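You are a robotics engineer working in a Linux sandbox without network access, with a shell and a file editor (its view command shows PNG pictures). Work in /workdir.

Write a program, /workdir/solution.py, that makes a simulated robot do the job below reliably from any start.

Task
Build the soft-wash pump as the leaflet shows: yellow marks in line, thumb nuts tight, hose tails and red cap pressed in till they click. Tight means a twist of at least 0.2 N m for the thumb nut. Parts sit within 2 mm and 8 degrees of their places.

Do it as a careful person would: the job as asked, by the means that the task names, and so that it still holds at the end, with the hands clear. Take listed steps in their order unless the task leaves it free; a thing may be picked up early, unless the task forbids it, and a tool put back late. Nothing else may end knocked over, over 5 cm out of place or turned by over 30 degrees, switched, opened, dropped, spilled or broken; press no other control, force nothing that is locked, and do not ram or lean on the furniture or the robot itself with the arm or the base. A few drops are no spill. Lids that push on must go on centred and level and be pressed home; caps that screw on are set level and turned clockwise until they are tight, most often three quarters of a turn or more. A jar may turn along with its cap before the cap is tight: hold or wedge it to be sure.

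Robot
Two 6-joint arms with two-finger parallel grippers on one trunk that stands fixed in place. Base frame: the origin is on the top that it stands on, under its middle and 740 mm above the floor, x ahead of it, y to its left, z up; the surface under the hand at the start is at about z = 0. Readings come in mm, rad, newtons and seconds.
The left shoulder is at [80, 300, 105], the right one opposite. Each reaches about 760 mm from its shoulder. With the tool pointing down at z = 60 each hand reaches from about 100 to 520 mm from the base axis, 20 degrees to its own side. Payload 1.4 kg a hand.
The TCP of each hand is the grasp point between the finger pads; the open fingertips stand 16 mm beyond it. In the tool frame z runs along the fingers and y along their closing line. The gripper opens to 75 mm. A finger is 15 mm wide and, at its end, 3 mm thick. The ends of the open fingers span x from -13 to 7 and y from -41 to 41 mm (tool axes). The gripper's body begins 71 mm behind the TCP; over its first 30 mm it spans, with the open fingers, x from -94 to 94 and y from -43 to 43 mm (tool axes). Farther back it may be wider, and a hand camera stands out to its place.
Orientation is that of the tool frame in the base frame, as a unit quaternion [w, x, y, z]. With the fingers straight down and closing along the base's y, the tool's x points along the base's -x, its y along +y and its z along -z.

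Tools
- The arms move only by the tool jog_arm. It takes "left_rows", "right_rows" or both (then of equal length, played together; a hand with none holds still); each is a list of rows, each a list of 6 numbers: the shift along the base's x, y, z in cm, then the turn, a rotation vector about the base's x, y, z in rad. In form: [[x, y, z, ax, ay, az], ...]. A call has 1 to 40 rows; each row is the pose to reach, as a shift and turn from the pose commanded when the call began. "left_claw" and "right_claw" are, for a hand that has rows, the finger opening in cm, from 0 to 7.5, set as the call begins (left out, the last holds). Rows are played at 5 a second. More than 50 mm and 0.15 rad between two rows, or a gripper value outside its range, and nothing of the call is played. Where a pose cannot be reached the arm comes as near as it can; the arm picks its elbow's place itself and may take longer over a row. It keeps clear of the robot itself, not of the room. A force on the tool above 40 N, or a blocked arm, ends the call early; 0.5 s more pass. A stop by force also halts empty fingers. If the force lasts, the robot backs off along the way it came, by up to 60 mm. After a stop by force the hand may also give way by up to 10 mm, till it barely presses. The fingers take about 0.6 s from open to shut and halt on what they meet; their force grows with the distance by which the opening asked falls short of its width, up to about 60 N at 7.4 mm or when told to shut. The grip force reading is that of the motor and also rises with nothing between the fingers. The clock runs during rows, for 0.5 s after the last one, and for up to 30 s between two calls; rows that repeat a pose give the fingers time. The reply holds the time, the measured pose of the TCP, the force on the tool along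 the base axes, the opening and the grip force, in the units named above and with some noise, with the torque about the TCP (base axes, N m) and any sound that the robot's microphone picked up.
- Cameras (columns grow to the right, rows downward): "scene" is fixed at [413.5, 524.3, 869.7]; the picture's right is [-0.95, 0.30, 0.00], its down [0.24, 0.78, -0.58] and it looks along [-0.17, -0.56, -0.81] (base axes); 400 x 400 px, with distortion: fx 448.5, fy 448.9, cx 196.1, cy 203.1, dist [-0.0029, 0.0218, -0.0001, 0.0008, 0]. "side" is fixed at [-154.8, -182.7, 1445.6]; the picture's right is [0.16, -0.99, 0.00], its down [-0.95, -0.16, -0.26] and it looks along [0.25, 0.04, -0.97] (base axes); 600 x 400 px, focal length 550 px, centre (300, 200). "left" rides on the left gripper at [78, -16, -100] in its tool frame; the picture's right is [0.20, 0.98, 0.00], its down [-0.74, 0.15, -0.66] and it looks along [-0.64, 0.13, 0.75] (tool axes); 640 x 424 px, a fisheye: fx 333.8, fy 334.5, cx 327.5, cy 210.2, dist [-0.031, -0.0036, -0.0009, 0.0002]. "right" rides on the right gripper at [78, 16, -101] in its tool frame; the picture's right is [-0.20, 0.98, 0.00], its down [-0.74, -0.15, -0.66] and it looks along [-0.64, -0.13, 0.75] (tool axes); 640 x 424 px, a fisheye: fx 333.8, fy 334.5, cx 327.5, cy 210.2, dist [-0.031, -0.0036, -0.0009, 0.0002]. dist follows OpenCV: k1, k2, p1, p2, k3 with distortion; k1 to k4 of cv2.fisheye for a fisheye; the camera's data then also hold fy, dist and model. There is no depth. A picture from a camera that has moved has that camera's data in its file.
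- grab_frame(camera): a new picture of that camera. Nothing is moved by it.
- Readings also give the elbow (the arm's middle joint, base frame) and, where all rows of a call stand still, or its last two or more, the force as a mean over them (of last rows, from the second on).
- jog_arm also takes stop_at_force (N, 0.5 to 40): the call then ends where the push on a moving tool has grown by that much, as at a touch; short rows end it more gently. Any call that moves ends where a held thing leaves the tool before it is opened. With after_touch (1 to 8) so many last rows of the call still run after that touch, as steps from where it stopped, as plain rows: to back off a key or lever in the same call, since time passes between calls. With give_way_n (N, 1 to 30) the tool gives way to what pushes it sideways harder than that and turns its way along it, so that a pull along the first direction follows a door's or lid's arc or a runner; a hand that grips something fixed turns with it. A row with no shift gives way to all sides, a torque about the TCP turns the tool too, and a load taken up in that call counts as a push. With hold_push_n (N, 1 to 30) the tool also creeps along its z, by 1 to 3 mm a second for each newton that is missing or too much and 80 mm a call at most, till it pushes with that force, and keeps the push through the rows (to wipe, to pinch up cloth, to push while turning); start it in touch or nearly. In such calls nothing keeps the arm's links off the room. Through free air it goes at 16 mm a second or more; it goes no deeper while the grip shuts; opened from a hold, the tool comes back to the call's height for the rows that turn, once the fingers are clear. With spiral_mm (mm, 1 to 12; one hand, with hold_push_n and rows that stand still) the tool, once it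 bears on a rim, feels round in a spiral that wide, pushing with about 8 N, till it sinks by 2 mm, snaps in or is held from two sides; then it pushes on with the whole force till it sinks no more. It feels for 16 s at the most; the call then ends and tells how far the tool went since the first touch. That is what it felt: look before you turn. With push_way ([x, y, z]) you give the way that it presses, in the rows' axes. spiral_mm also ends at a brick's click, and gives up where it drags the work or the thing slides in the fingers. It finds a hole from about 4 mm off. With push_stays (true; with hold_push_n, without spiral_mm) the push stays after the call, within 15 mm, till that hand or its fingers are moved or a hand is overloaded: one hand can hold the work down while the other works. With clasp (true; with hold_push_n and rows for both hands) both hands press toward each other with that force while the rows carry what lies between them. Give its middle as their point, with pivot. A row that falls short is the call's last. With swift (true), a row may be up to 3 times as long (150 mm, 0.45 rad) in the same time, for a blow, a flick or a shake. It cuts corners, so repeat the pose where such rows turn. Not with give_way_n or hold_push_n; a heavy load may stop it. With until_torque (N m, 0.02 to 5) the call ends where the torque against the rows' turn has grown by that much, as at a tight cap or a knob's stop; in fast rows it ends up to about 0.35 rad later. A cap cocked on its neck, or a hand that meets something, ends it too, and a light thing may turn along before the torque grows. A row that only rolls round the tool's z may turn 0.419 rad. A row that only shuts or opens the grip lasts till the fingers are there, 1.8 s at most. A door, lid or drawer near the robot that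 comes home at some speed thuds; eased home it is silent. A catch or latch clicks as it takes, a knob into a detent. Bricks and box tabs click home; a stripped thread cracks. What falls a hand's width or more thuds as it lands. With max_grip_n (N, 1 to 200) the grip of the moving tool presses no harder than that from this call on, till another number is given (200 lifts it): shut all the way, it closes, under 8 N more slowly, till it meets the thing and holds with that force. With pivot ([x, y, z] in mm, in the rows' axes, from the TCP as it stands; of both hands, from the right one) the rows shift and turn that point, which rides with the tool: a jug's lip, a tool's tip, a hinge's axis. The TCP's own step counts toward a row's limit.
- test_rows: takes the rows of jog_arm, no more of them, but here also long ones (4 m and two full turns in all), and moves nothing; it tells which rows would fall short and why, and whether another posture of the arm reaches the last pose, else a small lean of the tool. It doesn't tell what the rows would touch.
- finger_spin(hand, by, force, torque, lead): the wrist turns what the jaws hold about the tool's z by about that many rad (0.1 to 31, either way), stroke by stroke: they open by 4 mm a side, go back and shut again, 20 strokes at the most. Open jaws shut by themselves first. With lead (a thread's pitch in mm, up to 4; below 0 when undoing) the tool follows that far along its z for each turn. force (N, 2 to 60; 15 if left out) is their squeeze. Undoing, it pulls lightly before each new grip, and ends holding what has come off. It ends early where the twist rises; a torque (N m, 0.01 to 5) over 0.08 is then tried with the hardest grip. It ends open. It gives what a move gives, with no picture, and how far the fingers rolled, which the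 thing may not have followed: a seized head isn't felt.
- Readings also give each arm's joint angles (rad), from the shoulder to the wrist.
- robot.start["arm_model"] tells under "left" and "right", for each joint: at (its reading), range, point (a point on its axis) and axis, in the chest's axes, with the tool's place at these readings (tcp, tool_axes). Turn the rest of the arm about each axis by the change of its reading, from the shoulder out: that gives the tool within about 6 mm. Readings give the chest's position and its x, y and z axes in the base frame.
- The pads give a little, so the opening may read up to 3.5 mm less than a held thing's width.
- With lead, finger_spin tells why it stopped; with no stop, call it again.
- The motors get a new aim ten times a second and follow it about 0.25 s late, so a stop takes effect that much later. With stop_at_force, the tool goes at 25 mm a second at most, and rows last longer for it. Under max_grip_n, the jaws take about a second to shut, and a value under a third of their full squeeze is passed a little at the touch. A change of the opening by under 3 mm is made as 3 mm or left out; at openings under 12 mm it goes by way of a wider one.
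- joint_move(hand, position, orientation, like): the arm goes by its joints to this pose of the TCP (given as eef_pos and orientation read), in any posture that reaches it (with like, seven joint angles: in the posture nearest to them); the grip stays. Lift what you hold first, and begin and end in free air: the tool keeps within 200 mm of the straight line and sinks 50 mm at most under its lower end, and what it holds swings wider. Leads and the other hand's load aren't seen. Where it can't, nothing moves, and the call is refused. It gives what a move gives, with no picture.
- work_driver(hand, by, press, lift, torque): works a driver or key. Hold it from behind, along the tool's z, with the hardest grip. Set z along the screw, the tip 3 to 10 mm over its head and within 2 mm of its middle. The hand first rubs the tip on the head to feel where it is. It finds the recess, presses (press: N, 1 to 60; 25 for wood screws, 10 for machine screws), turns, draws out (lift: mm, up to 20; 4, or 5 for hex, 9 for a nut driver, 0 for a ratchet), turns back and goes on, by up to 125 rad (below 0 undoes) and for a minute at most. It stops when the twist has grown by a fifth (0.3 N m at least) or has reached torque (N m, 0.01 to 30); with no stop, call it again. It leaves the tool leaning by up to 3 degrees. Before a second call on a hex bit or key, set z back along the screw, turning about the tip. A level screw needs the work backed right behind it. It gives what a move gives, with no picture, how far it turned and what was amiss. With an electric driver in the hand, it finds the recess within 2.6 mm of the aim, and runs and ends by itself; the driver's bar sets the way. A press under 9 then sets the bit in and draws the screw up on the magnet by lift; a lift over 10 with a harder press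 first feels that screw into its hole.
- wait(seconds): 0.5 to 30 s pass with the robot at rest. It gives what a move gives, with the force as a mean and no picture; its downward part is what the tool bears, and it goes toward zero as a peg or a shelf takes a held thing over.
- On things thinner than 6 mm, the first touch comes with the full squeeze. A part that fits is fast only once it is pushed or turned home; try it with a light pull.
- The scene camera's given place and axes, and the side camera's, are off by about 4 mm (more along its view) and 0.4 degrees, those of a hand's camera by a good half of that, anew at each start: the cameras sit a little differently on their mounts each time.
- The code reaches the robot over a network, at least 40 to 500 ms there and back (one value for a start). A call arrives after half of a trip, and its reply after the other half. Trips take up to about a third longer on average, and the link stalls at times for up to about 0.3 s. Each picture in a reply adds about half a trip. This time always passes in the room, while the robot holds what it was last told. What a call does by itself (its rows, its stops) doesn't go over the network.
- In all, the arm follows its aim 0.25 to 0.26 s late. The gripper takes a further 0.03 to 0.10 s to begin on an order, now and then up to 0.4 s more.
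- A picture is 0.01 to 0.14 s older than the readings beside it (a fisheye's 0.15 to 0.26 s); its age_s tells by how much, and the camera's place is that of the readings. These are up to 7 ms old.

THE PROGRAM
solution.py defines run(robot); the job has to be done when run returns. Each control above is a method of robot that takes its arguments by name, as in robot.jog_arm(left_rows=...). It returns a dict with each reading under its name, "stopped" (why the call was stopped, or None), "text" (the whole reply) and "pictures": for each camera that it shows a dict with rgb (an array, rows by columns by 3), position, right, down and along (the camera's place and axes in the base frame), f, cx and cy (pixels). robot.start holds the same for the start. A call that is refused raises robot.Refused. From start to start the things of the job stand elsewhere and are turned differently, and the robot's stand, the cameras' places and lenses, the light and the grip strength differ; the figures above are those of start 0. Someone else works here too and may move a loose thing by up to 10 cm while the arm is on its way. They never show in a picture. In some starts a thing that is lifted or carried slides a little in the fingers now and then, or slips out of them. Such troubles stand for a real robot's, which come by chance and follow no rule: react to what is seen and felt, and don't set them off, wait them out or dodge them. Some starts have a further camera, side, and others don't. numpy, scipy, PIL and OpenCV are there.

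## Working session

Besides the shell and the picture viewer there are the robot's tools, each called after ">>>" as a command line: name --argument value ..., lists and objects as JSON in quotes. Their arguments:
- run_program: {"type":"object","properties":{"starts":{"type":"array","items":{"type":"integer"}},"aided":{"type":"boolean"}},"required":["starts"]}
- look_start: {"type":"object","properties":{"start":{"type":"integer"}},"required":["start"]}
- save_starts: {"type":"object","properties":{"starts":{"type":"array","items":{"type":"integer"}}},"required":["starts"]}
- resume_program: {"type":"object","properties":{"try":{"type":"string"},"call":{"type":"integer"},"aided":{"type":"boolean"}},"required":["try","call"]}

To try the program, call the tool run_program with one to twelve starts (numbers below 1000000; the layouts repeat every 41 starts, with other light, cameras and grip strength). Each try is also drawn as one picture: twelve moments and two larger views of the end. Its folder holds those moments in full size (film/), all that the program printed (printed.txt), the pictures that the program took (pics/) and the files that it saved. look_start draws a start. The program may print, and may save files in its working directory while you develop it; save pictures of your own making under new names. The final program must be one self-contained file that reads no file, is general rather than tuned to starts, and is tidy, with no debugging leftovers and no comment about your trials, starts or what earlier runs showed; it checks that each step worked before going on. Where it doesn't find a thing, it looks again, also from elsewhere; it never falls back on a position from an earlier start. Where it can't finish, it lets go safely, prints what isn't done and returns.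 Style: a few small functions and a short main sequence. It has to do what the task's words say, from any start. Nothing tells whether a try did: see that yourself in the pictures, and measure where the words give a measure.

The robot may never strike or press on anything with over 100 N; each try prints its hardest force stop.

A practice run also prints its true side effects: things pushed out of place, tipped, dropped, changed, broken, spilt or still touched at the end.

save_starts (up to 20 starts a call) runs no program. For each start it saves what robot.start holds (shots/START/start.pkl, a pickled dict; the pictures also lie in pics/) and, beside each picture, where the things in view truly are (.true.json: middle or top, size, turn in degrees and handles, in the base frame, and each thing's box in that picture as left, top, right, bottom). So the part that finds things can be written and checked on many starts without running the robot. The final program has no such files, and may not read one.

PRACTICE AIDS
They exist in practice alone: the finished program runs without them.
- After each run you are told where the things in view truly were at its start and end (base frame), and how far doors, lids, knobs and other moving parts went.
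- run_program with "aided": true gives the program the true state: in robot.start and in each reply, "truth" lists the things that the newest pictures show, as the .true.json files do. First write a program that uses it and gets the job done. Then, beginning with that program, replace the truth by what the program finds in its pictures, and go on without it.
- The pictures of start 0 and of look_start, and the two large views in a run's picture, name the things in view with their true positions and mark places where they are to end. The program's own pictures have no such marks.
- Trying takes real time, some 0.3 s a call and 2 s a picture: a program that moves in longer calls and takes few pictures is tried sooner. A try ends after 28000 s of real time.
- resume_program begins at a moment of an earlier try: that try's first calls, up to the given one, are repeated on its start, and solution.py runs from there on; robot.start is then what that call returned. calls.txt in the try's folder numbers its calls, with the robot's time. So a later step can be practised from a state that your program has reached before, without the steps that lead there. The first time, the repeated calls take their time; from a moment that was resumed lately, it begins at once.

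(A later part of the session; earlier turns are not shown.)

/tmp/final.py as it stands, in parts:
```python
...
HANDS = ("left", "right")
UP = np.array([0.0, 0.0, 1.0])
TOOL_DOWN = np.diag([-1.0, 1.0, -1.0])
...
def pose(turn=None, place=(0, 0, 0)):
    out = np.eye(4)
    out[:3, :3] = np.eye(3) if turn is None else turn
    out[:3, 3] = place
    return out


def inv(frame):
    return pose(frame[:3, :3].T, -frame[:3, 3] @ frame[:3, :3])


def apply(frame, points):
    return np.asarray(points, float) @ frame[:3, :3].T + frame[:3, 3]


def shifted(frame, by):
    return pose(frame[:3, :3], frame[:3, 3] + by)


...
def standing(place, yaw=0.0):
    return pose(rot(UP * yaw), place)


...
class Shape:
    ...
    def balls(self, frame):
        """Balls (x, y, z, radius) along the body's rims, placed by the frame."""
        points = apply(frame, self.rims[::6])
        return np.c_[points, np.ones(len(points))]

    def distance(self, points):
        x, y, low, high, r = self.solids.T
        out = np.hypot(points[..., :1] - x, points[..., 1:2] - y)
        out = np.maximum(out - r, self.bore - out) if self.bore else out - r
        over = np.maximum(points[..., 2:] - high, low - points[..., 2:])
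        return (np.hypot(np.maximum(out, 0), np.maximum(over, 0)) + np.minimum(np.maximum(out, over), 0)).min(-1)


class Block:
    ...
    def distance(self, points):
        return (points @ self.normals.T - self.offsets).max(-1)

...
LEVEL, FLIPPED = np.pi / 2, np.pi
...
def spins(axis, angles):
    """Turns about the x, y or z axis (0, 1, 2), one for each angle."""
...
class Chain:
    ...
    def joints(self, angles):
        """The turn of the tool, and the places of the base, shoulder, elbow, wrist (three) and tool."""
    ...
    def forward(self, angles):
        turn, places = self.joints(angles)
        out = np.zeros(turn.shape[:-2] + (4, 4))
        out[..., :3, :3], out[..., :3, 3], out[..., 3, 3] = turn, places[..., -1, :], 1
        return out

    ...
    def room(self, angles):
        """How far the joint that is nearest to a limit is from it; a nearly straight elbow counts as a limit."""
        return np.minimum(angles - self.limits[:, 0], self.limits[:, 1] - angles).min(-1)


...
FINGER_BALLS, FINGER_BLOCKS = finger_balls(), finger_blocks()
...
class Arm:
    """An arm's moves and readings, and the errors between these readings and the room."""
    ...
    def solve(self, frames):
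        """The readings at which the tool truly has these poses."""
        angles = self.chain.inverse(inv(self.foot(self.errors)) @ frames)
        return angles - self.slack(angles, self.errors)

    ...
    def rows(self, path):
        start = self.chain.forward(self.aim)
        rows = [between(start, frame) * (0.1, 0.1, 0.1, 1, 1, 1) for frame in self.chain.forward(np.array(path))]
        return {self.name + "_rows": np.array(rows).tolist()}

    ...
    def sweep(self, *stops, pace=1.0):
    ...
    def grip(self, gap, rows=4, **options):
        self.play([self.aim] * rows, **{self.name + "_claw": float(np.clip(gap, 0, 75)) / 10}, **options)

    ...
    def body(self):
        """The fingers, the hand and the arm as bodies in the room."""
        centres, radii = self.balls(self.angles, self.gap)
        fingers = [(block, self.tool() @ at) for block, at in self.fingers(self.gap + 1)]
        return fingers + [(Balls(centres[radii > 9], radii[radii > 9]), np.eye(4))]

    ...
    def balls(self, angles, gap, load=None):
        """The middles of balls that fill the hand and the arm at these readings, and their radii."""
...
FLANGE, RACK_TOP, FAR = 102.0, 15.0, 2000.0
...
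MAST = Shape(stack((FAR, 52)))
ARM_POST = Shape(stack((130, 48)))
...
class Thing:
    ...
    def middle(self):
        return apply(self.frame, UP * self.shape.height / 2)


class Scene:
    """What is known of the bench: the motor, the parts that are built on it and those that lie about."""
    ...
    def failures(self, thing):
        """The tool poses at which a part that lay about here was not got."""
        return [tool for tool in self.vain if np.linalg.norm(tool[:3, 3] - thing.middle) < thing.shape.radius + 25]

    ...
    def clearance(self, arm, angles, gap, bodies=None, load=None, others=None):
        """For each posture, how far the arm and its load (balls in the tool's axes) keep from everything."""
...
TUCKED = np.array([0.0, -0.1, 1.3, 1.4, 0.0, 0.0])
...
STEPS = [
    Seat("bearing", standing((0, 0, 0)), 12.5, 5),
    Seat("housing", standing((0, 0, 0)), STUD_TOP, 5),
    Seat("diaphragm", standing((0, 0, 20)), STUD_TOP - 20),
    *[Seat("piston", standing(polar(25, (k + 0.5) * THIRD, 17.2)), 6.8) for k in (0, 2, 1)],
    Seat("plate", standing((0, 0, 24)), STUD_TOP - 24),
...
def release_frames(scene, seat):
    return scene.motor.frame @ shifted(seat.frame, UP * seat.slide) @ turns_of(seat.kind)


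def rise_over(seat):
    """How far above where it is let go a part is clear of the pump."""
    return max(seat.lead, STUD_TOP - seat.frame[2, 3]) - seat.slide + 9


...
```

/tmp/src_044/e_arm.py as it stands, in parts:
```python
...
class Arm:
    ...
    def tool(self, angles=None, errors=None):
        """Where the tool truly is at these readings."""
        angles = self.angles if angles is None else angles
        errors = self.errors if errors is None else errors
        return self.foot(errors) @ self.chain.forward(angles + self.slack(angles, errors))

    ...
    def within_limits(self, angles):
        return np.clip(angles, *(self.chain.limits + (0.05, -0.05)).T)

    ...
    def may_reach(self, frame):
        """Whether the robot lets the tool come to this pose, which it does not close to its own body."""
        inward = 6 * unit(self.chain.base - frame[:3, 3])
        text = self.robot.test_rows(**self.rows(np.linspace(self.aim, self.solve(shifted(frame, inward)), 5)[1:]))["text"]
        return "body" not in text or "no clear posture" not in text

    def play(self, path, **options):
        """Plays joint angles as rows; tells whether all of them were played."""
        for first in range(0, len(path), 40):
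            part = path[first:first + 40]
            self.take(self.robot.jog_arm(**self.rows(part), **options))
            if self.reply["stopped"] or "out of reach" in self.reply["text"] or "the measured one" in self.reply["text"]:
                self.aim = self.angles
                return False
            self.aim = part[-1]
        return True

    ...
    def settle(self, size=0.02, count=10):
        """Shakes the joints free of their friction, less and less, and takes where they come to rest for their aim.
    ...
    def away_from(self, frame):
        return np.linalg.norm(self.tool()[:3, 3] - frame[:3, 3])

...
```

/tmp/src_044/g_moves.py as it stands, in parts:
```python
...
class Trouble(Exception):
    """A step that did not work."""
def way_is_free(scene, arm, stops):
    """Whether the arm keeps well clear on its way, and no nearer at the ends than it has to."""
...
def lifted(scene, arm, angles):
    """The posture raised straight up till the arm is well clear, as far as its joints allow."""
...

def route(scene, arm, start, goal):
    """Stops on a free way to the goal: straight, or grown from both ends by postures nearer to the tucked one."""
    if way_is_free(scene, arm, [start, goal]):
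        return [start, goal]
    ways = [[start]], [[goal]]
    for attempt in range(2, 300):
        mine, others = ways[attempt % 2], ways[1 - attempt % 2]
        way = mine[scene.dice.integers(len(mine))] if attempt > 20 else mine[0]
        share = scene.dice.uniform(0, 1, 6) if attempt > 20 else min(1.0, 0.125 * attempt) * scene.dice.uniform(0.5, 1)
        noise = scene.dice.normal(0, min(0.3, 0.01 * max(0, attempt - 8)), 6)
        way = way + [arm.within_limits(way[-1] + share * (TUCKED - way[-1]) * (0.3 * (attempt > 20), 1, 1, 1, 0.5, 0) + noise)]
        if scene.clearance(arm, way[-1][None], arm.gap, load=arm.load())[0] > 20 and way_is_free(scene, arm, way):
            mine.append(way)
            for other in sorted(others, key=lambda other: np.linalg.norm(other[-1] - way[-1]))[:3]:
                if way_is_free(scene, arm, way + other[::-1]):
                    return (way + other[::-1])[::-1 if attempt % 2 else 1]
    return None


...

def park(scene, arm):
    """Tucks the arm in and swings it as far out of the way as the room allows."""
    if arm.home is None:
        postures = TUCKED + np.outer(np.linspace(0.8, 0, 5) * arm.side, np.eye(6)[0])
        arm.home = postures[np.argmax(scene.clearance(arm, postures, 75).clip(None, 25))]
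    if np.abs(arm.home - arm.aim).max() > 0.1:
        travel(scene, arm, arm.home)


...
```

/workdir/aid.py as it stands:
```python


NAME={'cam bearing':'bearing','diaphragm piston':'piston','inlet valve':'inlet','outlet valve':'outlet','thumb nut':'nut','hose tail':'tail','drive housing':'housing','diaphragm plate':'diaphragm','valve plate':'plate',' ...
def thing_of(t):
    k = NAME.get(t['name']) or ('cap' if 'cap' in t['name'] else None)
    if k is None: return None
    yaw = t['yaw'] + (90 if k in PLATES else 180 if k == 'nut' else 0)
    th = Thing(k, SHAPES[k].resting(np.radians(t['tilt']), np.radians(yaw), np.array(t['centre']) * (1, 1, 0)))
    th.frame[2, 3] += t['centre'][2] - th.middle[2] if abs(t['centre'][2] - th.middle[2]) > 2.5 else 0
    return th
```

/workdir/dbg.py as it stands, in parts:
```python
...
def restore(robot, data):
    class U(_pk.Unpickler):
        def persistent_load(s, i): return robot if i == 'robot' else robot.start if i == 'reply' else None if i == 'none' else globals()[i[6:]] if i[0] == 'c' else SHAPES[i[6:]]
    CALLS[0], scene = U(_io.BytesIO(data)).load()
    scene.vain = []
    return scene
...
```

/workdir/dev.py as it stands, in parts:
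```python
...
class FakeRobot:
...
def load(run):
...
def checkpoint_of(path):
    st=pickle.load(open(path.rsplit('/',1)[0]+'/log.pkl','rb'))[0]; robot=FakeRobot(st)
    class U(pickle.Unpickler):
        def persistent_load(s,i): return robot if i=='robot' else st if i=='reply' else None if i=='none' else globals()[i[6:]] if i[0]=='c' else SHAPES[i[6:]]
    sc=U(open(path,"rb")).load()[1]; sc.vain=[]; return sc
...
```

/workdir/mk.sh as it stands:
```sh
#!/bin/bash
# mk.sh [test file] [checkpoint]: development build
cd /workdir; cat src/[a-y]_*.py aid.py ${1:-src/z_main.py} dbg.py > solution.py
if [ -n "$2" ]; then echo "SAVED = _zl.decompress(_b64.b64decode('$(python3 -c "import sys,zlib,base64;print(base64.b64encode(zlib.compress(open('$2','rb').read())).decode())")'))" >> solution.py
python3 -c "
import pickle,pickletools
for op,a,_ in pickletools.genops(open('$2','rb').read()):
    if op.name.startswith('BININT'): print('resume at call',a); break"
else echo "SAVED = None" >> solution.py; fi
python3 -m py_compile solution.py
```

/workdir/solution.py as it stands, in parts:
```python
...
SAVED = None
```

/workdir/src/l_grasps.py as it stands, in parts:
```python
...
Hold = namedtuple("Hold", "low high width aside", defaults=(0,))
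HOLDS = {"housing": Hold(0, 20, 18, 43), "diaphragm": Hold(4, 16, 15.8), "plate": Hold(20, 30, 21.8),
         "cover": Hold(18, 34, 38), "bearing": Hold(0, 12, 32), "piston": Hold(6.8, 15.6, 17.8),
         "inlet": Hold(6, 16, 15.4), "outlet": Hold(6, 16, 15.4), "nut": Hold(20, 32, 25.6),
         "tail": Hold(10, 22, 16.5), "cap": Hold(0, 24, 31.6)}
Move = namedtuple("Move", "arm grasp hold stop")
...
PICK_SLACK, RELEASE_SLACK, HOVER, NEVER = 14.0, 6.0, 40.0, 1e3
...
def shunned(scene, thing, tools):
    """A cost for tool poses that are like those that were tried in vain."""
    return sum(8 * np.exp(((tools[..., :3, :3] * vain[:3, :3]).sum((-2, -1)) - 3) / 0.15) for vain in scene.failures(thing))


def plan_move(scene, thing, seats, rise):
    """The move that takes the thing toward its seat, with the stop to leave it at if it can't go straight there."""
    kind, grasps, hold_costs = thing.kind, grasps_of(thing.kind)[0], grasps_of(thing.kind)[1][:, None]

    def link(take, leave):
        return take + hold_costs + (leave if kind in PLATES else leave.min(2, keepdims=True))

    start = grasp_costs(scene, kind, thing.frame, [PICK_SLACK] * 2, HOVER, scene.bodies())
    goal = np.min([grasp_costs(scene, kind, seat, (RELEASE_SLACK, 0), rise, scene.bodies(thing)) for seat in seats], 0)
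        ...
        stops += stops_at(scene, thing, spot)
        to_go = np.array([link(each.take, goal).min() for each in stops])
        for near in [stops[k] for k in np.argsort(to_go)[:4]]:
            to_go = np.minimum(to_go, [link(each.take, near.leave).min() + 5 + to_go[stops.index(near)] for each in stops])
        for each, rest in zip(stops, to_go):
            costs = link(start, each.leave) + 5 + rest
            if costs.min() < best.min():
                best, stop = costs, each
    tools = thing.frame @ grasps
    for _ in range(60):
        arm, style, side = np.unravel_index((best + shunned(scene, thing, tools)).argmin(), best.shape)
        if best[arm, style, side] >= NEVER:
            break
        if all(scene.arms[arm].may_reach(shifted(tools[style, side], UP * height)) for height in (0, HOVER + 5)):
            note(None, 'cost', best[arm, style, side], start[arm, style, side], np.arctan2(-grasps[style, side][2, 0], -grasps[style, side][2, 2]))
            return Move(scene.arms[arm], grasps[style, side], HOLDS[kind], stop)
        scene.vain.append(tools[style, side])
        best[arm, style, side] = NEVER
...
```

```bash
cd /workdir && cat > t_body.py <<'E'

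def run(robot):
    scene = Scene(robot); out = []; rng = np.random.default_rng(0)
    scene.motor = Thing("motor", standing((900, 0, FLANGE)))
    for arm in scene.arms:
        arm.errors = arm.errors * 0
        arm.grip(35); arm.sweep(TUCKED); arm.sweep(TUCKED + np.eye(6)[0] * 0.6 * arm.side); arm.home = arm.aim
    for arm, n in zip(scene.arms, (350, 900)):
        N = 60000
        f = np.tile(np.eye(4), (N, 1, 1))
        f[:, :3, :3] = spins(2, rng.uniform(-np.pi, np.pi, N)) @ spins(0, rng.uniform(-.5, .5, N)) @ spins(1, rng.uniform(-1.1, 1.1, N)) @ TOOL_DOWN
        f[:, :3, 3] = rng.uniform((-20, -450, 15), (230, 90, 110), (N, 3))
        q = arm.solve(f); q = q[arm.chain.room(q) > 0.06][:9000]
        p, r = arm.balls(q, 35)
        g = np.min([(sh.distance(apply(inv(fr), p.reshape(-1, 3))).reshape(len(q), -1) - r).min(1) for sh, fr in [(MAST, np.eye(4))] + [(ARM_POST, pose(None, a.chain.base)) for a in scene.arms]], 0)
        ok = (g > 0) & (g < 75) & ((p[..., 2] - r).min(1) > 0)
        for a in q[ok][:n]:
            try:
                t = robot.test_rows(**arm.rows(np.linspace(arm.aim, a, 5)[1:]))["text"]
            except robot.Refused as e:
                t = 'REFUSED ' + str(e)
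            out.append((arm.name, a, t))
    _pk.dump(out, open('body.pkl', 'wb')); print(len(out))
E
./mk.sh t_body.py
```

```text
(no output)
```

>>> run_program --starts '[0]'

```text
start 0: the program ran to its end; ended at 293 s after 1256 calls; force stops 0; side effects: none; picture: runs/046_start0/film.png
truly, at the start (base frame, mm): cam bearing middle [169.0, -188.0, 6.0], turned 81.0 degrees; drive housing middle [132.0, -71.0, 10.0], turned -18.0 degrees; diaphragm plate middle [184.0, 131.0, 8.0], turned -32.0 degrees; diaphragm piston middle [439.0, -160.0, 8.0], turned -177.0 degrees; inlet valve middle [90.0, -172.0, 8.0], turned -23.0 degrees; diaphragm piston middle [249.0, -56.0, 8.0], turned -21.0 degrees; inlet valve middle [205.0, -330.0, 8.0], turned 149.0 degrees; diaphragm piston middle [297.0, -492.0, 8.0], turned 52.0 degrees; inlet valve middle [218.0, -169.0, 8.0], turned 17.0 degrees; valve plate middle [419.0, 39.0, 15.0], turned -80.0 degrees; outlet valve middle [290.0, 22.0, 8.0], turned 2.0 degrees; pump cover middle [357.0, 222.0, 22.0], turned 23.0 degrees; thumb nut middle [385.0, -214.0, 13.0], turned -133.0 degrees; thumb nut middle [114.0, -223.0, 13.0], turned 93.0 degrees; thumb nut middle [303.0, -468.0, 13.0], turned -104.0 degrees; hose tail middle [530.0, -379.0, 8.0], turned 0.0 degrees
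truly, at the end (base frame, mm): cam bearing middle [169.0, -188.0, 6.0], turned 81.0 degrees; drive housing middle [132.0, -71.0, 10.0], turned -18.0 degrees; diaphragm plate middle [184.0, 131.0, 8.0], turned -32.0 degrees; diaphragm piston middle [439.0, -160.0, 8.0], turned -177.0 degrees; inlet valve middle [90.0, -172.0, 8.0], turned -23.0 degrees; diaphragm piston middle [249.0, -56.0, 8.0], turned -21.0 degrees; inlet valve middle [205.0, -330.0, 8.0], turned 149.0 degrees; diaphragm piston middle [297.0, -492.0, 8.0], turned 52.0 degrees; inlet valve middle [218.0, -169.0, 8.0], turned 17.0 degrees; valve plate middle [419.0, 39.0, 15.0], turned -80.0 degrees; outlet valve middle [290.0, 22.0, 8.0], turned 2.0 degrees; pump cover middle [357.0, 222.0, 22.0], turned 23.0 degrees; thumb nut middle [385.0, -214.0, 13.0], turned -133.0 degrees; thumb nut middle [114.0, -223.0, 13.0], turned 93.0 degrees; thumb nut middle [303.0, -468.0, 13.0], turned -104.0 degrees; hose tail middle [530.0, -379.0, 8.0], turned 0.0 degrees
1250
```

```bash
cd /workdir && cat > q44.py <<'E'
from dev import *
import re,collections
D=pickle.load(open('runs/046_start0/body.pkl','rb'))
print(*[(n,k[:330]) for k,n in collections.Counter(re.sub(r'[-\d.]+','#',t) for _,_,t in D).most_common(7)],sep='\n')
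E
python3 q44.py
```

```text
(886, 'every row is in reach')
(110, "right hand would fall short: row # (row #: the arm would meet the robot's body; short by # mm and # rad; no clear posture reaches the last pose from here; it does with the tool turned by [#, #, #] rad about the base axes)")
(78, "right hand would fall short: row # (row #: the arm would meet the robot's body; short by # mm and # rad; no clear posture reaches the last pose from here)")
(64, 'right hand would fall short: row # (row #: joint # at its end (# is at the shoulder); short by # mm and # rad; another posture of the arm reaches the last pose)')
(43, 'left hand would fall short: row # (row #: joint # at its end (# is at the shoulder); short by # mm and # rad; another posture of the arm reaches the last pose)')
(9, "right hand would fall short: row # (row #: the arm would meet the robot's body; short by # mm and # rad; another posture of the arm reaches the last pose)")
(8, 'right hand would fall short: row #, # (row #: joint # at its end (# is at the shoulder); short by # mm and # rad; another posture of the arm reaches the last pose)')
```

```bash
cd /workdir && cat > q44.py <<'E'
from dev import *
D=pickle.load(open('runs/046_start0/body.pkl','rb')); st=pickle.load(open('runs/046_start0/log.pkl','rb'))[0]
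arms={h:Arm(FakeRobot(st),h) for h in HANDS}
X=[];Y=[];P=[]
for h,q,t in D:
    y=0 if 'every row' in t else 1 if ('body' in t and 'no clear' in t) else None
    if y is None: continue
    a=arms[h]; a.errors=a.errors*0; p,r=a.balls(q,35); pl=a.chain.joints(q)[1]; n=len(r)
    nf=2*len(FINGER_BALLS); groups=dict(fing=np.arange(nf),body=np.arange(nf,nf+24),back=np.arange(nf+24,nf+27),arm=np.arange(nf+27,nf+30),cam=[nf+30],wrist=np.arange(nf+31,nf+34),fore=np.arange(nf+34,n))
    f={}
    for g,ix in groups.items():
        f[g+'-mast']=(MAST.distance(p[ix])-r[ix]).min()
        f[g+'-post']=min((ARM_POST.distance(p[ix]-b.chain.base)-r[ix]).min() for b in arms.values())
        if g not in('fore',): f[g+'-upper']=min((np.linalg.norm(p[ix]-(pl[1]+s*(pl[2]-pl[1])),axis=1)-r[ix]).min() for s in np.linspace(0,1,12))-45
    X.append(f);Y.append(y);P.append((h,q))
K=list(X[0]); X=np.array([[x[k] for k in K] for x in X]); Y=np.array(Y); print(len(Y),Y.sum(),'left refused',sum(y for y,(h,_) in zip(Y,P) if h=='left'))
th=np.full(len(K),-99.)
def err(th): pr=(X<th).any(1); return (pr&(Y==0)).sum()+2*(~pr&(Y==1)).sum()
for it in range(6):
    for k in range(len(K)):
        c=np.r_[-99,np.arange(-10,80,1.)]; e=[err(np.r_[th[:k],v,th[k+1:]]) for v in c]; th[k]=c[np.argmin(e)]
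pr=(X<th).any(1); print({k:t for k,t in zip(K,th) if t>-99},'false refuse',(pr&(Y==0)).sum(),'missed',(~pr&(Y==1)).sum())
for k in range(len(K)): print(K[k],np.percentile(X[Y==0,k],[0,1,5]).round(),end=' | ')
print()
for i in np.flatnonzero(~pr&(Y==1))[:12]: print(P[i][0],arms[P[i][0]].chain.forward(P[i][1])[:3,3].round(),P[i][1].round(1),[(K[k],int(X[i,k])) for k in np.argsort(X[i])[:3]])
E
python3 q44.py
```

```text
1087 201 left refused 10
{'fing-post': np.float64(34.0), 'arm-post': np.float64(15.0), 'arm-upper': np.float64(4.0), 'cam-post': np.float64(6.0), 'cam-upper': np.float64(-8.0), 'fore-post': np.float64(59.0)} false refuse 96 missed 26
fing-mast [ 0.  3. 16.] | fing-post [ 6. 16. 26.] | fing-upper [ 3.  9. 15.] | body-mast [ 0.  6. 21.] | body-post [ 4. 18. 29.] | body-upper [-0.  7. 17.] | back-mast [ 1. 28. 42.] | back-post [ 9. 29. 50.] | back-upper [ 2. 20. 41.] | arm-mast [ 4. 19. 41.] | arm-post [ 1. 23. 40.] | arm-upper [-4.  9. 26.] | cam-mast [ 0.  4. 16.] | cam-post [ 2. 11. 28.] | cam-upper [-15.  -6.   6.] | wrist-mast [ 1.  7. 23.] | wrist-post [ 2. 24. 56.] | wrist-upper [-6. 15. 47.] | fore-mast [ 0.  7. 24.] | fore-post [54. 70. 94.] | 
left [  77. -176.   41.] [-1.4  0.4  1.9  0.4  0.2 -1.8] [('fore-mast', 16), ('wrist-mast', 27), ('fing-post', 51)]
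left [ 120. -193.   30.] [-1.4  0.7  1.2  0.9 -0.1 -0.6] [('fore-mast', 9), ('body-post', 34), ('fing-post', 36)]
left [  58. -171.   33.] [-1.3  0.5  1.8  0.4  0.6 -1.5] [('fore-mast', 42), ('fing-post', 55), ('arm-mast', 61)]
right [  85. -420.   75.] [-1.9  0.2  2.2  1.4 -0.4  0.1] [('cam-upper', 17), ('arm-upper', 35), ('fing-upper', 45)]
right [  52. -439.   56.] [-2.3 -0.5  2.5  1.2 -0.3  1.4] [('body-upper', 15), ('fing-upper', 19), ('body-post', 32)]
right [  73. -434.   29.] [-1.7 -0.3  2.5  1.   0.   1. ] [('body-upper', 33), ('fing-upper', 34), ('body-post', 50)]
right [  11. -409.   25.] [-2.1 -0.3  2.5  1.1 -0.3 -1.1] [('body-upper', 26), ('fing-upper', 26), ('cam-upper', 37)]
right [  62. -192.   33.] [ 1.3 -0.2  2.4  1.2 -0.4 -1. ] [('cam-upper', 22), ('fing-upper', 25), ('body-upper', 29)]
right [126. -98.  41.] [ 1.3 -0.9  2.8  0.4  0.2  0.3] [('arm-upper', 25), ('cam-post', 29), ('cam-upper', 32)]
right [  57. -406.   60.] [-1.8  0.   2.3  1.3 -0.1  0.2] [('cam-upper', 13), ('arm-upper', 29), ('fing-post', 38)]
right [  25. -131.   29.] [ 1.5 -0.9  2.8  0.7 -0.1  0.9] [('wrist-upper', 22), ('wrist-post', 30), ('arm-upper', 31)]
right [ 177. -128.   33.] [ 1.4 -0.7  2.8  0.4  0.7  0.5] [('cam-post', 34), ('arm-upper', 36), ('wrist-upper', 38)]
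```

```bash
cd /workdir && python3 - <<'E'
def sub(p,a,b):
    s=open(p).read(); assert a in s,(p,a); open(p,'w').write(s.replace(a,b))
p='src/l_grasps.py'; s=open(p).read()
a=s.index("    tools = thing.frame @ grasps\n    for _ in range(60):")
s=s[:a]+'''    choice = choose_grasp(scene, thing, thing.frame @ grasps, best)
    return choice and Move(scene.arms[choice[0]], grasps[choice[1:]], HOLDS[kind], stop)


def plan_rescue(scene, thing):
    """A move that only gets a small part out of a tight place, gripped askew by any of its steps or by its ends."""
    def cost(values, arm, hold):
        yaw, roll, pitch, height, depth = values
        frames = np.tile(np.eye(4), (len(yaw), 1, 1))
        frames[:, :3, :3] = spins(2, yaw) @ spins(0, roll) @ spins(1, pitch) @ TOOL_DOWN
        frames[:, :3, 3] = apply(thing.frame, np.outer(height, UP)) - frames[:, :3, 2] * depth[:, None] - 2.5 * frames[:, :3, 0]
        paths = arm.solve(np.concatenate([pose(None, UP * height) @ frames for height in (0, 15, HOVER)]))
        clear = scene.clearance(arm, paths, hold.width + PICK_SLACK, others=scene.other(arm).home)
        clear = np.minimum(clear, 40 * arm.chain.room(paths) - 1).reshape(3, -1).min(0)
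        skew = np.arcsin(np.abs(frames[:, :3, 1] @ thing.frame[:3, 2])) - LEVEL * (hold.width == thing.shape.height)
        tried.append((frames, 16 * skew ** 2 + 16 * roll ** 2 - 4 * clear.clip(None, 3.5)))
        return tried[-1][1] + shunned(scene, thing, frames)

    half, tried = thing.shape.height / 2, []
    holds = [Hold(low, high, 2 * radius) for _, _, low, high, radius in thing.shape.solids] + [Hold(half - 4, half + 4, 2 * half)]
    for arm, hold in itertools.product(scene.arms, holds):
        bounds = [(-np.pi, np.pi), (-0.5, 0.5), (-1.1, 1.1), (hold.low + 3, hold.high - 3), (8, 13)]
        differential_evolution(cost, bounds, (arm, hold), "randtobest1bin", 30, 20, atol=-FAR, polish=False, vectorized=True,
                               updating="deferred", seed=scene.dice)
    costs = np.reshape([costs for _, costs in tried], (2, len(holds), -1))
    tools = np.reshape([frames for frames, _ in tried], costs.shape + (4, 4))
    choice = choose_grasp(scene, thing, tools, np.where(costs < 8, costs, NEVER))
    note(None, 'RESCUE', costs.min(2), (costs < 8).sum(2), choice, choice and costs[choice], len(scene.failures(thing)))
    return choice and Move(scene.arms[choice[0]], inv(thing.frame) @ tools[choice], holds[choice[1]], None)
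'''
s=s.replace('''def plan_move(scene''','''def choose_grasp(scene, thing, tools, costs):
    """The index, the arm's first, of the cheapest tool pose that the robot lets the hand come to and rise from, or None."""
    tools = np.broadcast_to(tools, costs.shape + (4, 4))
    for _ in range(60):
        index = np.unravel_index((costs + shunned(scene, thing, tools)).argmin(), costs.shape)
        if costs[index] >= NEVER:
            break
        if all(scene.arms[index[0]].may_reach(shifted(tools[index], UP * height)) for height in (0, HOVER + 5)):
            return index
        scene.vain.append(tools[index].copy())
        costs[index] = NEVER
    return None


def plan_move(scene''')
open(p,'w').write(s)
sub('src/e_arm.py','''    def play(self, path, **options):''','''    def may_pass(self, stops):
        """Whether the robot lets the arm go by these postures."""
        stops = np.array([self.aim, *stops])
        run = np.r_[0, np.cumsum(np.linalg.norm(np.diff(stops, axis=0), axis=1) + 1e-6)]
        path = np.transpose([np.interp(np.linspace(0, run[-1], 41)[1:], run, angles) for angles in stops.T])
        return "body" not in self.robot.test_rows(**self.rows(path))["text"]

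    def play(self, path, **options):''')
p='src/g_moves.py'; s=open(p).read()
a=s.index('def route('); b=s.index('def park(')
print(s[a:b].count('note('))
s=s[:a]+'''def routes(scene, arm, start, goal):
    """Stops on free ways to the goal: straight, or grown from both ends by postures nearer to the tucked one."""
    if way_is_free(scene, arm, [start, goal]):
        yield [start, goal]
    ways = [[start]], [[goal]]
    for attempt in range(2, 300):
        mine, others = ways[attempt % 2], ways[1 - attempt % 2]
        way = mine[scene.dice.integers(len(mine))] if attempt > 20 else mine[0]
        share = scene.dice.uniform(0, 1, 6) if attempt > 20 else min(1.0, 0.125 * attempt) * scene.dice.uniform(0.5, 1)
        noise = scene.dice.normal(0, min(0.3, 0.01 * max(0, attempt - 8)), 6)
        way = way + [arm.within_limits(way[-1] + share * (TUCKED - way[-1]) * (0.3 * (attempt > 20), 1, 1, 1, 0.5, 0) + noise)]
        if scene.clearance(arm, way[-1][None], arm.gap, load=arm.load())[0] > 20 and way_is_free(scene, arm, way):
            mine.append(way)
            for other in sorted(others, key=lambda other: np.linalg.norm(other[-1] - way[-1]))[:3]:
                if way_is_free(scene, arm, way + other[::-1]):
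                    yield (way + other[::-1])[::-1 if attempt % 2 else 1]


def travel(scene, arm, goal):
    """Lifts the hand clear, takes it over the goal and lowers it there; without these lifts if they can't be made."""
    for attempt in range(4):
        if arm.away_from(arm.tool(arm.aim)) > 12:
            arm.sweep(lifted(scene, arm, arm.aim))
            arm.settle()
        start = arm.aim if attempt % 2 else lifted(scene, arm, arm.aim)
        ways = itertools.islice(routes(scene, arm, start, goal if attempt > 1 else lifted(scene, arm, goal)), 40)
        stops = next((stops for stops in ways if attempt == 0 or arm.may_pass([*stops, goal])), None)
        if attempt: note(None, 'route', attempt, stops and len(stops))
        if stops is not None and arm.sweep(*stops, goal):
            return
    raise Trouble(f"the {arm.name} arm found no free way")


'''+s[b:]
open(p,'w').write(s)
E
cat > q45.py <<'E'
from dev import *
sc=checkpoint_of('runs/045_start328/cp_14.pkl')
sc.robot.test_rows=lambda **k:{'text':'ok'}
def note(*a,**k): print(*a)
t=time.time(); m=plan_rescue(sc,[x for x in sc.loose if x.kind=='nut'][0]); print(m.arm.name,m.hold,time.time()-t)
th=[x for x in sc.loose if x.kind=='cap'][0]; m=plan_move(sc,th,release_frames(sc,STEPS[15])[:1],rise_over(STEPS[15])); print(m.arm.name,m.grasp.shape, sc.arms[0].may_pass([TUCKED,TUCKED]))
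E
python3 q45.py; cat > t_one.py <<'E'
E
./mk.sh "" runs/045_start328/cp_11.pkl; grep -n "CHECKPOINT 1[12]$" runs/045_start328/notes.txt; ./mk.sh "" runs/045_start328/cp_14.pkl
```

```text
0
right Hold(low=np.float64(0.0), high=np.float64(20.0), width=np.float64(12.0), aside=0) 15.327916383743286
right (4, 4) True
resume at call 568
423:c568 CHECKPOINT 11
467:c620 CHECKPOINT 12
resume at call 812
```

```bash
cd /workdir && sed -i 's/atol=-FAR, polish/tol=0, polish/' src/l_grasps.py && ./mk.sh "" runs/045_start328/cp_12.pkl
```

```text
resume at call 620
```

>>> resume_program --try "045_start328" --call 620

```text
start 328: the program ran to its end; ended at 2398 s after 957 calls; force stops 0; side effects: none; picture: runs/047_start328/film.png
truly, at the start (base frame, mm): cam bearing middle [169.0, -188.0, 6.0], turned 81.0 degrees; drive housing middle [132.0, -71.0, 10.0], turned -18.0 degrees; diaphragm plate middle [184.0, 131.0, 8.0], turned -32.0 degrees; diaphragm piston middle [439.0, -160.0, 8.0], turned -177.0 degrees; inlet valve middle [90.0, -172.0, 8.0], turned -23.0 degrees; diaphragm piston middle [249.0, -56.0, 8.0], turned -21.0 degrees; inlet valve middle [205.0, -330.0, 8.0], turned 149.0 degrees; diaphragm piston middle [297.0, -492.0, 8.0], turned 52.0 degrees; inlet valve middle [218.0, -169.0, 8.0], turned 17.0 degrees; valve plate middle [419.0, 39.0, 15.0], turned -80.0 degrees; outlet valve middle [290.0, 22.0, 8.0], turned 2.0 degrees; pump cover middle [357.0, 222.0, 22.0], turned 23.0 degrees; thumb nut middle [385.0, -214.0, 13.0], turned -133.0 degrees; thumb nut middle [114.0, -223.0, 13.0], turned 93.0 degrees; thumb nut middle [303.0, -468.0, 13.0], turned -104.0 degrees; hose tail middle [530.0, -379.0, 8.0],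 turned 0.0 degrees
truly, at the end (base frame, mm): cam bearing middle [355.0, -115.0, 108.0], turned 92.0 degrees; drive housing middle [354.0, -115.0, 112.0], turned -91.0 degrees; diaphragm plate middle [354.0, -115.0, 130.0], turned -91.0 degrees; valve plate middle [354.0, -115.0, 141.0], turned -91.0 degrees; outlet valve middle [354.0, -115.0, 158.0], turned -29.0 degrees; pump cover middle [355.0, -115.0, 168.0], turned -91.0 degrees; thumb nut middle [398.0, -116.0, 180.0], turned 147.0 degrees; thumb nut middle [114.0, -223.0, 13.0], turned 93.0 degrees; thumb nut middle [334.0, -77.0, 180.0], turned -62.0 degrees; hose tail middle [530.0, -379.0, 8.0], turned 0.0 degrees; hose tail middle [189.0, -391.0, 8.0], turned 30.0 degrees; pressure cap middle [225.0, -268.0, 12.0], turned 15.0 degrees; pump motor middle [355.0, -115.0, 90.0], turned -91.0 degrees
Trying again: the nut was missed
Trying again: the left arm found no free way
Trying again: the right arm found no free way
Trying again: the left arm found no free way
Trying again: the right arm found no free way
Trying again: the nut was missed
Trying again: the right arm found no free way
Trying again: the nut was missed
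Trying again: the right arm found no free way
Stopped, as a step failed too often. Not done: nut, cap, tail, tail
```

```bash
cd /workdir; awk '/CHECKPOINT 13/{f=1} /CHECKPOINT 14/{f=0} !f' runs/047_start328/notes.txt | grep -v "stroke\| pump \| part \|OFFSET\|peck\|stopped in" | tr -d '\n' | sed 's/\(c[0-9][0-9][0-9] \)/\n\1/g; s/  */ /g; s/hand out of reach, approached as far as the arm can//g; s/the arm would meet the robot.s//g' | cut -c1-190 | head -90
```

```text
c630 RESCUE [[-12.3 13.9 32.5] [-12.4 -12. -10.1]] [[1113 0 0] [1090 1369 285]] (np.int64(0), np.int64(0), np.int64(1562)) -8.92 6
c630 PLAN nut left [ 100.5 -226.6 12.7] None
c637 ! left : row 6 (row 6:  body; short by 3.0 mm and 0.0 rad)
c638 guesses nut 90 e0.74 f0.86 a513 =1.64; nut 90 e0.68 f0.83 a474 =1.50; nut 90 e0.62 f0.81 a446 =1.32;
c638 #0 INSPECT nut nut [ 1.9 -2.3 -1.9] 0.05 0.74 0.86
c638 #0 locate nut [-0. -0. -0.4 0.1 0. 0.1] sh 0.75/146
c639 ! left : row 2 (row 2:  body; short by 4.0 mm and 0.017 rad)
c640 ! left : row 2 (row 2:  body; short by 4.0 mm and 0.017 rad)
c641 #1 locate nut [-0.3 -2.3 -1.7 -0.1 -0. 1.3] sh 0.49/295
c642 ! left : row 2 (row 2:  body; short by 3.0 mm and 0.017 rad)
c643 #2 locate nut [ 0.3 -1.2 -0.9 -0.4 -0. -0.5] sh 0.55/442
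c643 gap 26.00 12.00 0.00 38.29
c645 ! left : row 2 (row 2:  body; short by 5.0 mm and 0.0 rad)
c645 TROUBLE the nut was missed
c649 PLAN nut right [ 374.3 -224.6 12.7] None
c655 guesses nut 90 e0.65 f0.88 a620 =1.55; nut 90 e0.66 f0.88 a610 =1.53; nut 71 e0.61 f0.85 a558 =1.34;
c655 #3 INSPECT nut nut [-1.5 -0. -1.8] 1.08 0.65 0.88
c655 #3 locate nut [ 0.1 0.2 -0.7 0.1 -0.1 -0.1] sh 0.69/147
c658 #4 locate nut [ 0.3 -0.1 -0. 0.5 -0.5 0.5] sh 0.68/294
c659 miss [-0.3 -0.3 -4.3 0.2 0.3 -0.1] [-0.8 -0.5 0.8]
c661 miss [ 0.8 -0.6 -2.6 -0. 0.1 -0.1] [-1.6 -0.5 -0.5]
c663 miss [ 0.1 -0.1 -1.6 -0.1 0.1 -0.1] [-0.6 -0.4 0.4]
c664 #5 locate nut [-0.2 -0.2 0.5 0. -0. 0.3] sh 0.64/441
c665 gentle -0.30
c666 gap 24.60 25.60 57.20 1.14
c668 #6 held [ 0. 1.1 0.2 -0. 0.5 -0.3] sh 0.63/122 sh 0.64/122
c668 best tool 0.50
c671 #7 held [ 0. -0. -0. 0. 0. 0.] sh 0.00/0 sh 0.00/0
c672 CHECKPOINT hover13
c673 WATCH 267 [8.9 8.8 8.6]
c686 #12 SEATED nut 0.1/0.84 3.1/0.62 5.0/0.59 9.9/0.35 96
c741 #14 SEATED nut 0.0/0.86 3.1/0.67 6.4/0.49 9.8/0.43 111
c831 CHECKPOINT 14
c841 RESCUE [[ 0. 29.8 52.3] [-9. -0.5 -3.9]] [[ 69 0 0] [904 210 482]] (np.int64(0), np.int64(0), np.int64(3043)) 0.02 13
c841 PLAN nut left [ 102.7 -232.5 7.9] None
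c845 ! left : row 37 (row 37:  body; short by 6.0 mm and 0.017 rad)
c867 route 1 7
c869 ! left : row 24 (row 24:  body; short by 8.0 mm and 0.017 rad)
c907 route 2 10
c909 ! left : row 36 (row 36:  body; short by 4.0 mm and 0.017 rad)
c949 route 3 None
c949 TROUBLE the left arm found no free way
c954 RESCUE [[ 0.8 29.4 49.1] [-8.1 2.8 -2.6]] [[ 91 0 0] [145 53 3]] (np.int64(1), np.int64(1), np.int64(2897)) 4.62 15
c954 PLAN nut right [ 102.7 -232.5 7.9] None
c958 ! right : row 29 (row 29:  body; short by 5.0 mm and 0.035 rad)
c998 route 1 Nonec1038 route 2 Nonec1078 route 3 Nonec1078 TROUBLE the right arm found no free wayc1094 RESCUE [[ 2.8 32.4 51.6] [-7.4 1.6 5.3]] [[ 29 0 0] [106 87 5]] (np.int64(0), np.int64
```

```bash
cd /workdir && cat > t_body2.py <<'E'

def run(robot):
    scene = restore(robot, SAVED); out = []; rng = np.random.default_rng(0)
    thing = min((t for t in scene.loose if t.kind == 'nut'), key=lambda t: t.middle[0])
    for arm in scene.arms: park(scene, arm)
    holds = [Hold(0, 20, 12), Hold(20, 32, 25.3), Hold(12, 20, 32)]
    for arm, hold in itertools.product(scene.arms, holds):
        N = 60000
        v = rng.uniform((-np.pi, -.6, -1.3, hold.low + 3, 8), (np.pi, .6, 1.3, hold.high - 3, 13), (N, 5)); yaw, roll, pitch, height, depth = v.T
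        f = np.tile(np.eye(4), (N, 1, 1))
        f[:, :3, :3] = spins(2, yaw) @ spins(0, roll) @ spins(1, pitch) @ TOOL_DOWN
        f[:, :3, 3] = apply(thing.frame, np.outer(height, UP)) - f[:, :3, 2] * depth[:, None] - 2.5 * f[:, :3, 0]
        skew = np.arcsin(np.abs(f[:, :3, 1] @ thing.frame[:3, 2])) - LEVEL * (hold.width == 32)
        ok = (np.abs(skew) < 0.7) & (arm.chain.room(arm.solve(f)) > 0.03)
        f, v, skew = f[ok][:4000], v[ok][:4000], skew[ok][:4000]
        if not len(f): continue
        q = np.array([arm.solve(pose(None, UP * h) @ f) for h in (0, 15, HOVER)])
        clear = np.min([np.minimum(scene.clearance(arm, a, hold.width + PICK_SLACK), 40 * arm.chain.room(a) - 1) for a in q], 0)
        cost = 16 * skew ** 2 + 16 * v[:, 1] ** 2 - 4 * clear.clip(None, 3.5)
        ix = np.flatnonzero(cost < 4)[:130]; print(arm.name, hold.width, len(f), (cost < 4).sum())
        for gap, some in ((hold.width + PICK_SLACK, ix), (0, ix[:25])):
            if len(some): arm.grip(gap)
            for i in some:
                via = np.r_[q[2, i, 0], TUCKED[1:5], q[2, i, 5]]; sh = 0.02 * arm.SHAKE
                path = [*np.linspace(arm.aim, via, 9)[1:], *np.linspace(via, q[2, i], 13)[1:], q[1, i], q[0, i], q[0, i] + sh, q[0, i] - sh, q[2, i] + sh, q[2, i] - sh]
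                try: t = robot.test_rows(**arm.rows(path))["text"]
                except robot.Refused as e: t = 'REFUSED ' + str(e)
                out.append((arm.name, hold.width, gap, i, v[i], q[:, i], cost[i], t))
    _pk.dump(out, open('body.pkl', 'wb'))
E
./mk.sh t_body2.py runs/045_start328/cp_12.pkl
```

```text
resume at call 620
```

>>> resume_program --try "045_start328" --call 620

```text
start 328: the program ran to its end; ended at 1290 s after 301 calls; force stops 0; side effects: none; picture: runs/048_start328/film.png
truly, at the start (base frame, mm): cam bearing middle [169.0, -188.0, 6.0], turned 81.0 degrees; drive housing middle [132.0, -71.0, 10.0], turned -18.0 degrees; diaphragm plate middle [184.0, 131.0, 8.0], turned -32.0 degrees; diaphragm piston middle [439.0, -160.0, 8.0], turned -177.0 degrees; inlet valve middle [90.0, -172.0, 8.0], turned -23.0 degrees; diaphragm piston middle [249.0, -56.0, 8.0], turned -21.0 degrees; inlet valve middle [205.0, -330.0, 8.0], turned 149.0 degrees; diaphragm piston middle [297.0, -492.0, 8.0], turned 52.0 degrees; inlet valve middle [218.0, -169.0, 8.0], turned 17.0 degrees; valve plate middle [419.0, 39.0, 15.0], turned -80.0 degrees; outlet valve middle [290.0, 22.0, 8.0], turned 2.0 degrees; pump cover middle [357.0, 222.0, 22.0], turned 23.0 degrees; thumb nut middle [385.0, -214.0, 13.0], turned -133.0 degrees; thumb nut middle [114.0, -223.0, 13.0], turned 93.0 degrees; thumb nut middle [303.0, -468.0, 13.0], turned -104.0 degrees; hose tail middle [530.0, -379.0, 8.0], turned 0.0 degrees
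truly, at the end (base frame, mm): drive housing middle [354.0, -115.0, 112.0], turned -90.0 degrees; diaphragm plate middle [354.0, -115.0, 130.0], turned -90.0 degrees; valve plate middle [355.0, -116.0, 141.0], turned -90.0 degrees; pump cover middle [355.0, -115.0, 168.0], turned -90.0 degrees; thumb nut middle [385.0, -214.0, 13.0], turned -133.0 degrees; thumb nut middle [114.0, -223.0, 13.0], turned 93.0 degrees; thumb nut middle [303.0, -468.0, 13.0], turned -104.0 degrees; hose tail middle [530.0, -379.0, 8.0], turned 0.0 degrees; hose tail middle [189.0, -391.0, 8.0], turned 30.0 degrees; pressure cap middle [225.0, -268.0, 12.0], turned 15.0 degrees; pump motor middle [355.0, -115.0, 90.0], turned -90.0 degrees
left 12 4000 27
left 25.3 4000 0
left 32 4000 0
right 12 4000 114
right 25.3 4000 35
right 32 4000 20
```

```bash
cd /workdir && cat > q46.py <<'E'
from dev import *
import re,collections
D=pickle.load(open(sorted(glob.glob('runs/*_start328/body.pkl'))[-1],'rb'))
def rows(t):
    m=re.search(r'short: row ([\d, ]+)',t); return [] if not m else [int(x) for x in re.findall(r'\d+',m.group(1))]
C=collections.defaultdict(list); R={}
for h,w,gap,i,v,q,c,t in D:
    r=rows(t); k='ok' if 'every' in t else 'nobody' if 'body' not in t else 'way' if r[0]<=19 else 'hover' if r[0]==20 else 'down' if r[0]<=22 else 'shake'
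    if gap: C[h,w].append(k); R[h,w,i]=k
    elif R[h,w,i]!=k: print('gap matters',h,w,R[h,w,i],k,end=';')
for k,v in C.items(): print(k,collections.Counter(v))
for h,w,gap,i,v,q,c,t in sorted([d for d in D if d[2] and 'every' in d[-1]],key=lambda d:d[6])[:25]: print(h,w,v.round(1),q[0].round(1),round(c,1))
print([d[-1] for d in D if 'every' not in d[-1]][::90][:3])
E
python3 q46.py
```

```text
gap matters left 12 down ok;gap matters left 12 down ok;gap matters left 12 down ok;gap matters left 12 down ok;gap matters left 12 down ok;gap matters left 12 down ok;gap matters left 12 down ok;gap matters left 12 down ok;gap matters left 12 down ok;gap matters left 12 down ok;gap matters left 12 down ok;gap matters left 12 down ok;gap matters left 12 down ok;gap matters left 12 down ok;gap matters left 12 down ok;gap matters left 12 down ok;gap matters left 12 down ok;gap matters left 12 down ok;gap matters left 12 down ok;gap matters left 12 down ok;gap matters left 12 down ok;gap matters left 12 down ok;gap matters left 12 down ok;gap matters left 12 down ok;gap matters left 12 down ok;gap matters right 12 hover down;gap matters right 12 hover down;gap matters right 12 hover down;gap matters right 12 hover down;gap matters right 25.3 way hover;gap matters right 25.3 way hover;gap matters right 25.3 way hover;gap matters right 25.3 way hover;gap matters right 25.3 way hover;gap matters right 32 hover down;gap matters right 32 hover down;gap matters right 32 hover shake;('left', 12) Counter({'down': 27})
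('right', 12) Counter({'hover': 113, 'nobody': 1})
('right', 25.3) Counter({'hover': 29, 'way': 5, 'down': 1})
('right', 32) Counter({'hover': 20})
["left hand would fall short: row 21, 22, 23, 24 (row 21: the arm would meet the robot's body; short by 15.0 mm and 0.0 rad; another posture of the arm reaches the last pose)", "right hand would fall short: row 20, 21, 22, 23, 24, 25, 26 (row 20: the arm would meet the robot's body; short by 13.0 mm and 0.035 rad; no clear posture reaches the last pose from here)", "right hand would fall short: row 19, 20, 21, 22, 23, 24, 25, 26 (row 19: the arm would meet the robot's body; short by 9.0 mm and 0.035 rad; no clear posture reaches the last pose from here)"]
```

```bash
cd /workdir && cat > q47.py <<'E'
exec(open('q44.py').read().split("X=[];")[0])
from scipy.optimize import minimize
X=[];Y=[]
for h,q,t in D:
    y=0 if 'every row' in t else 1 if ('body' in t and 'no clear' in t) else None
    if y is None: continue
    a=arms[h]; o=arms['left' if h=='right' else 'right']; a.errors=a.errors*0; p,r=a.balls(q,35); pl=a.chain.joints(q)[1]; p,r=p[:-6],r[:-6]
    X.append([(ARM_POST.distance(p-a.chain.base)-r).min(),(ARM_POST.distance(p-o.chain.base)-r).min(),min((np.linalg.norm(p-(pl[1]+s*(pl[2]-pl[1])),axis=1)-r).min() for s in np.linspace(0,.8,5))-45,(MAST.distance(p)-r).min()]);Y.append(y)
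X=np.array(X);Y=np.array(Y)
for k,nm in enumerate(('own','other','upper','mast')):
    rest=np.delete(X-(32,50,22,0),k,1).min(1)>0
    print(nm,[(lo,'%d/%d'%(Y[m].sum(),m.sum())) for lo in range(-10,70,7) for m in [rest&(X[:,k]>=lo)&(X[:,k]<lo+7)] if m.any()])
m=(X-(32,50,22,0)).min(1)
print([(lo,'%d/%d'%(Y[s].sum(),s.sum())) for lo in range(-35,50,5) for s in [(m>=lo)&(m<lo+5)] if s.any()])
E
python3 q47.py
```

```text
own [(4, '0/1'), (18, '1/3'), (25, '6/11'), (32, '4/29'), (39, '6/54'), (46, '2/35'), (53, '1/36'), (60, '0/36'), (67, '0/46')]
other [(-3, '1/2'), (4, '3/5'), (11, '1/5'), (18, '0/5'), (25, '2/3'), (32, '1/8'), (39, '0/6'), (46, '1/2'), (53, '1/7'), (60, '0/9'), (67, '0/11')]
upper [(-10, '3/8'), (-3, '0/4'), (4, '1/18'), (11, '2/18'), (18, '7/37'), (25, '4/54'), (32, '4/44'), (39, '3/43'), (46, '0/36'), (53, '0/36'), (60, '0/27'), (67, '0/18')]
mast [(-3, '1/24'), (4, '0/38'), (11, '0/48'), (18, '0/51'), (25, '0/35'), (32, '0/37'), (39, '1/42'), (46, '0/42'), (53, '1/40'), (60, '2/41'), (67, '0/45')]
[(-35, '25/33'), (-30, '22/41'), (-25, '21/37'), (-20, '17/58'), (-15, '13/51'), (-10, '12/61'), (-5, '10/47'), (0, '7/71'), (5, '5/69'), (10, '2/71'), (15, '1/66'), (20, '1/71'), (25, '0/42'), (30, '0/49'), (35, '0/46'), (40, '0/33'), (45, '0/25')]
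```

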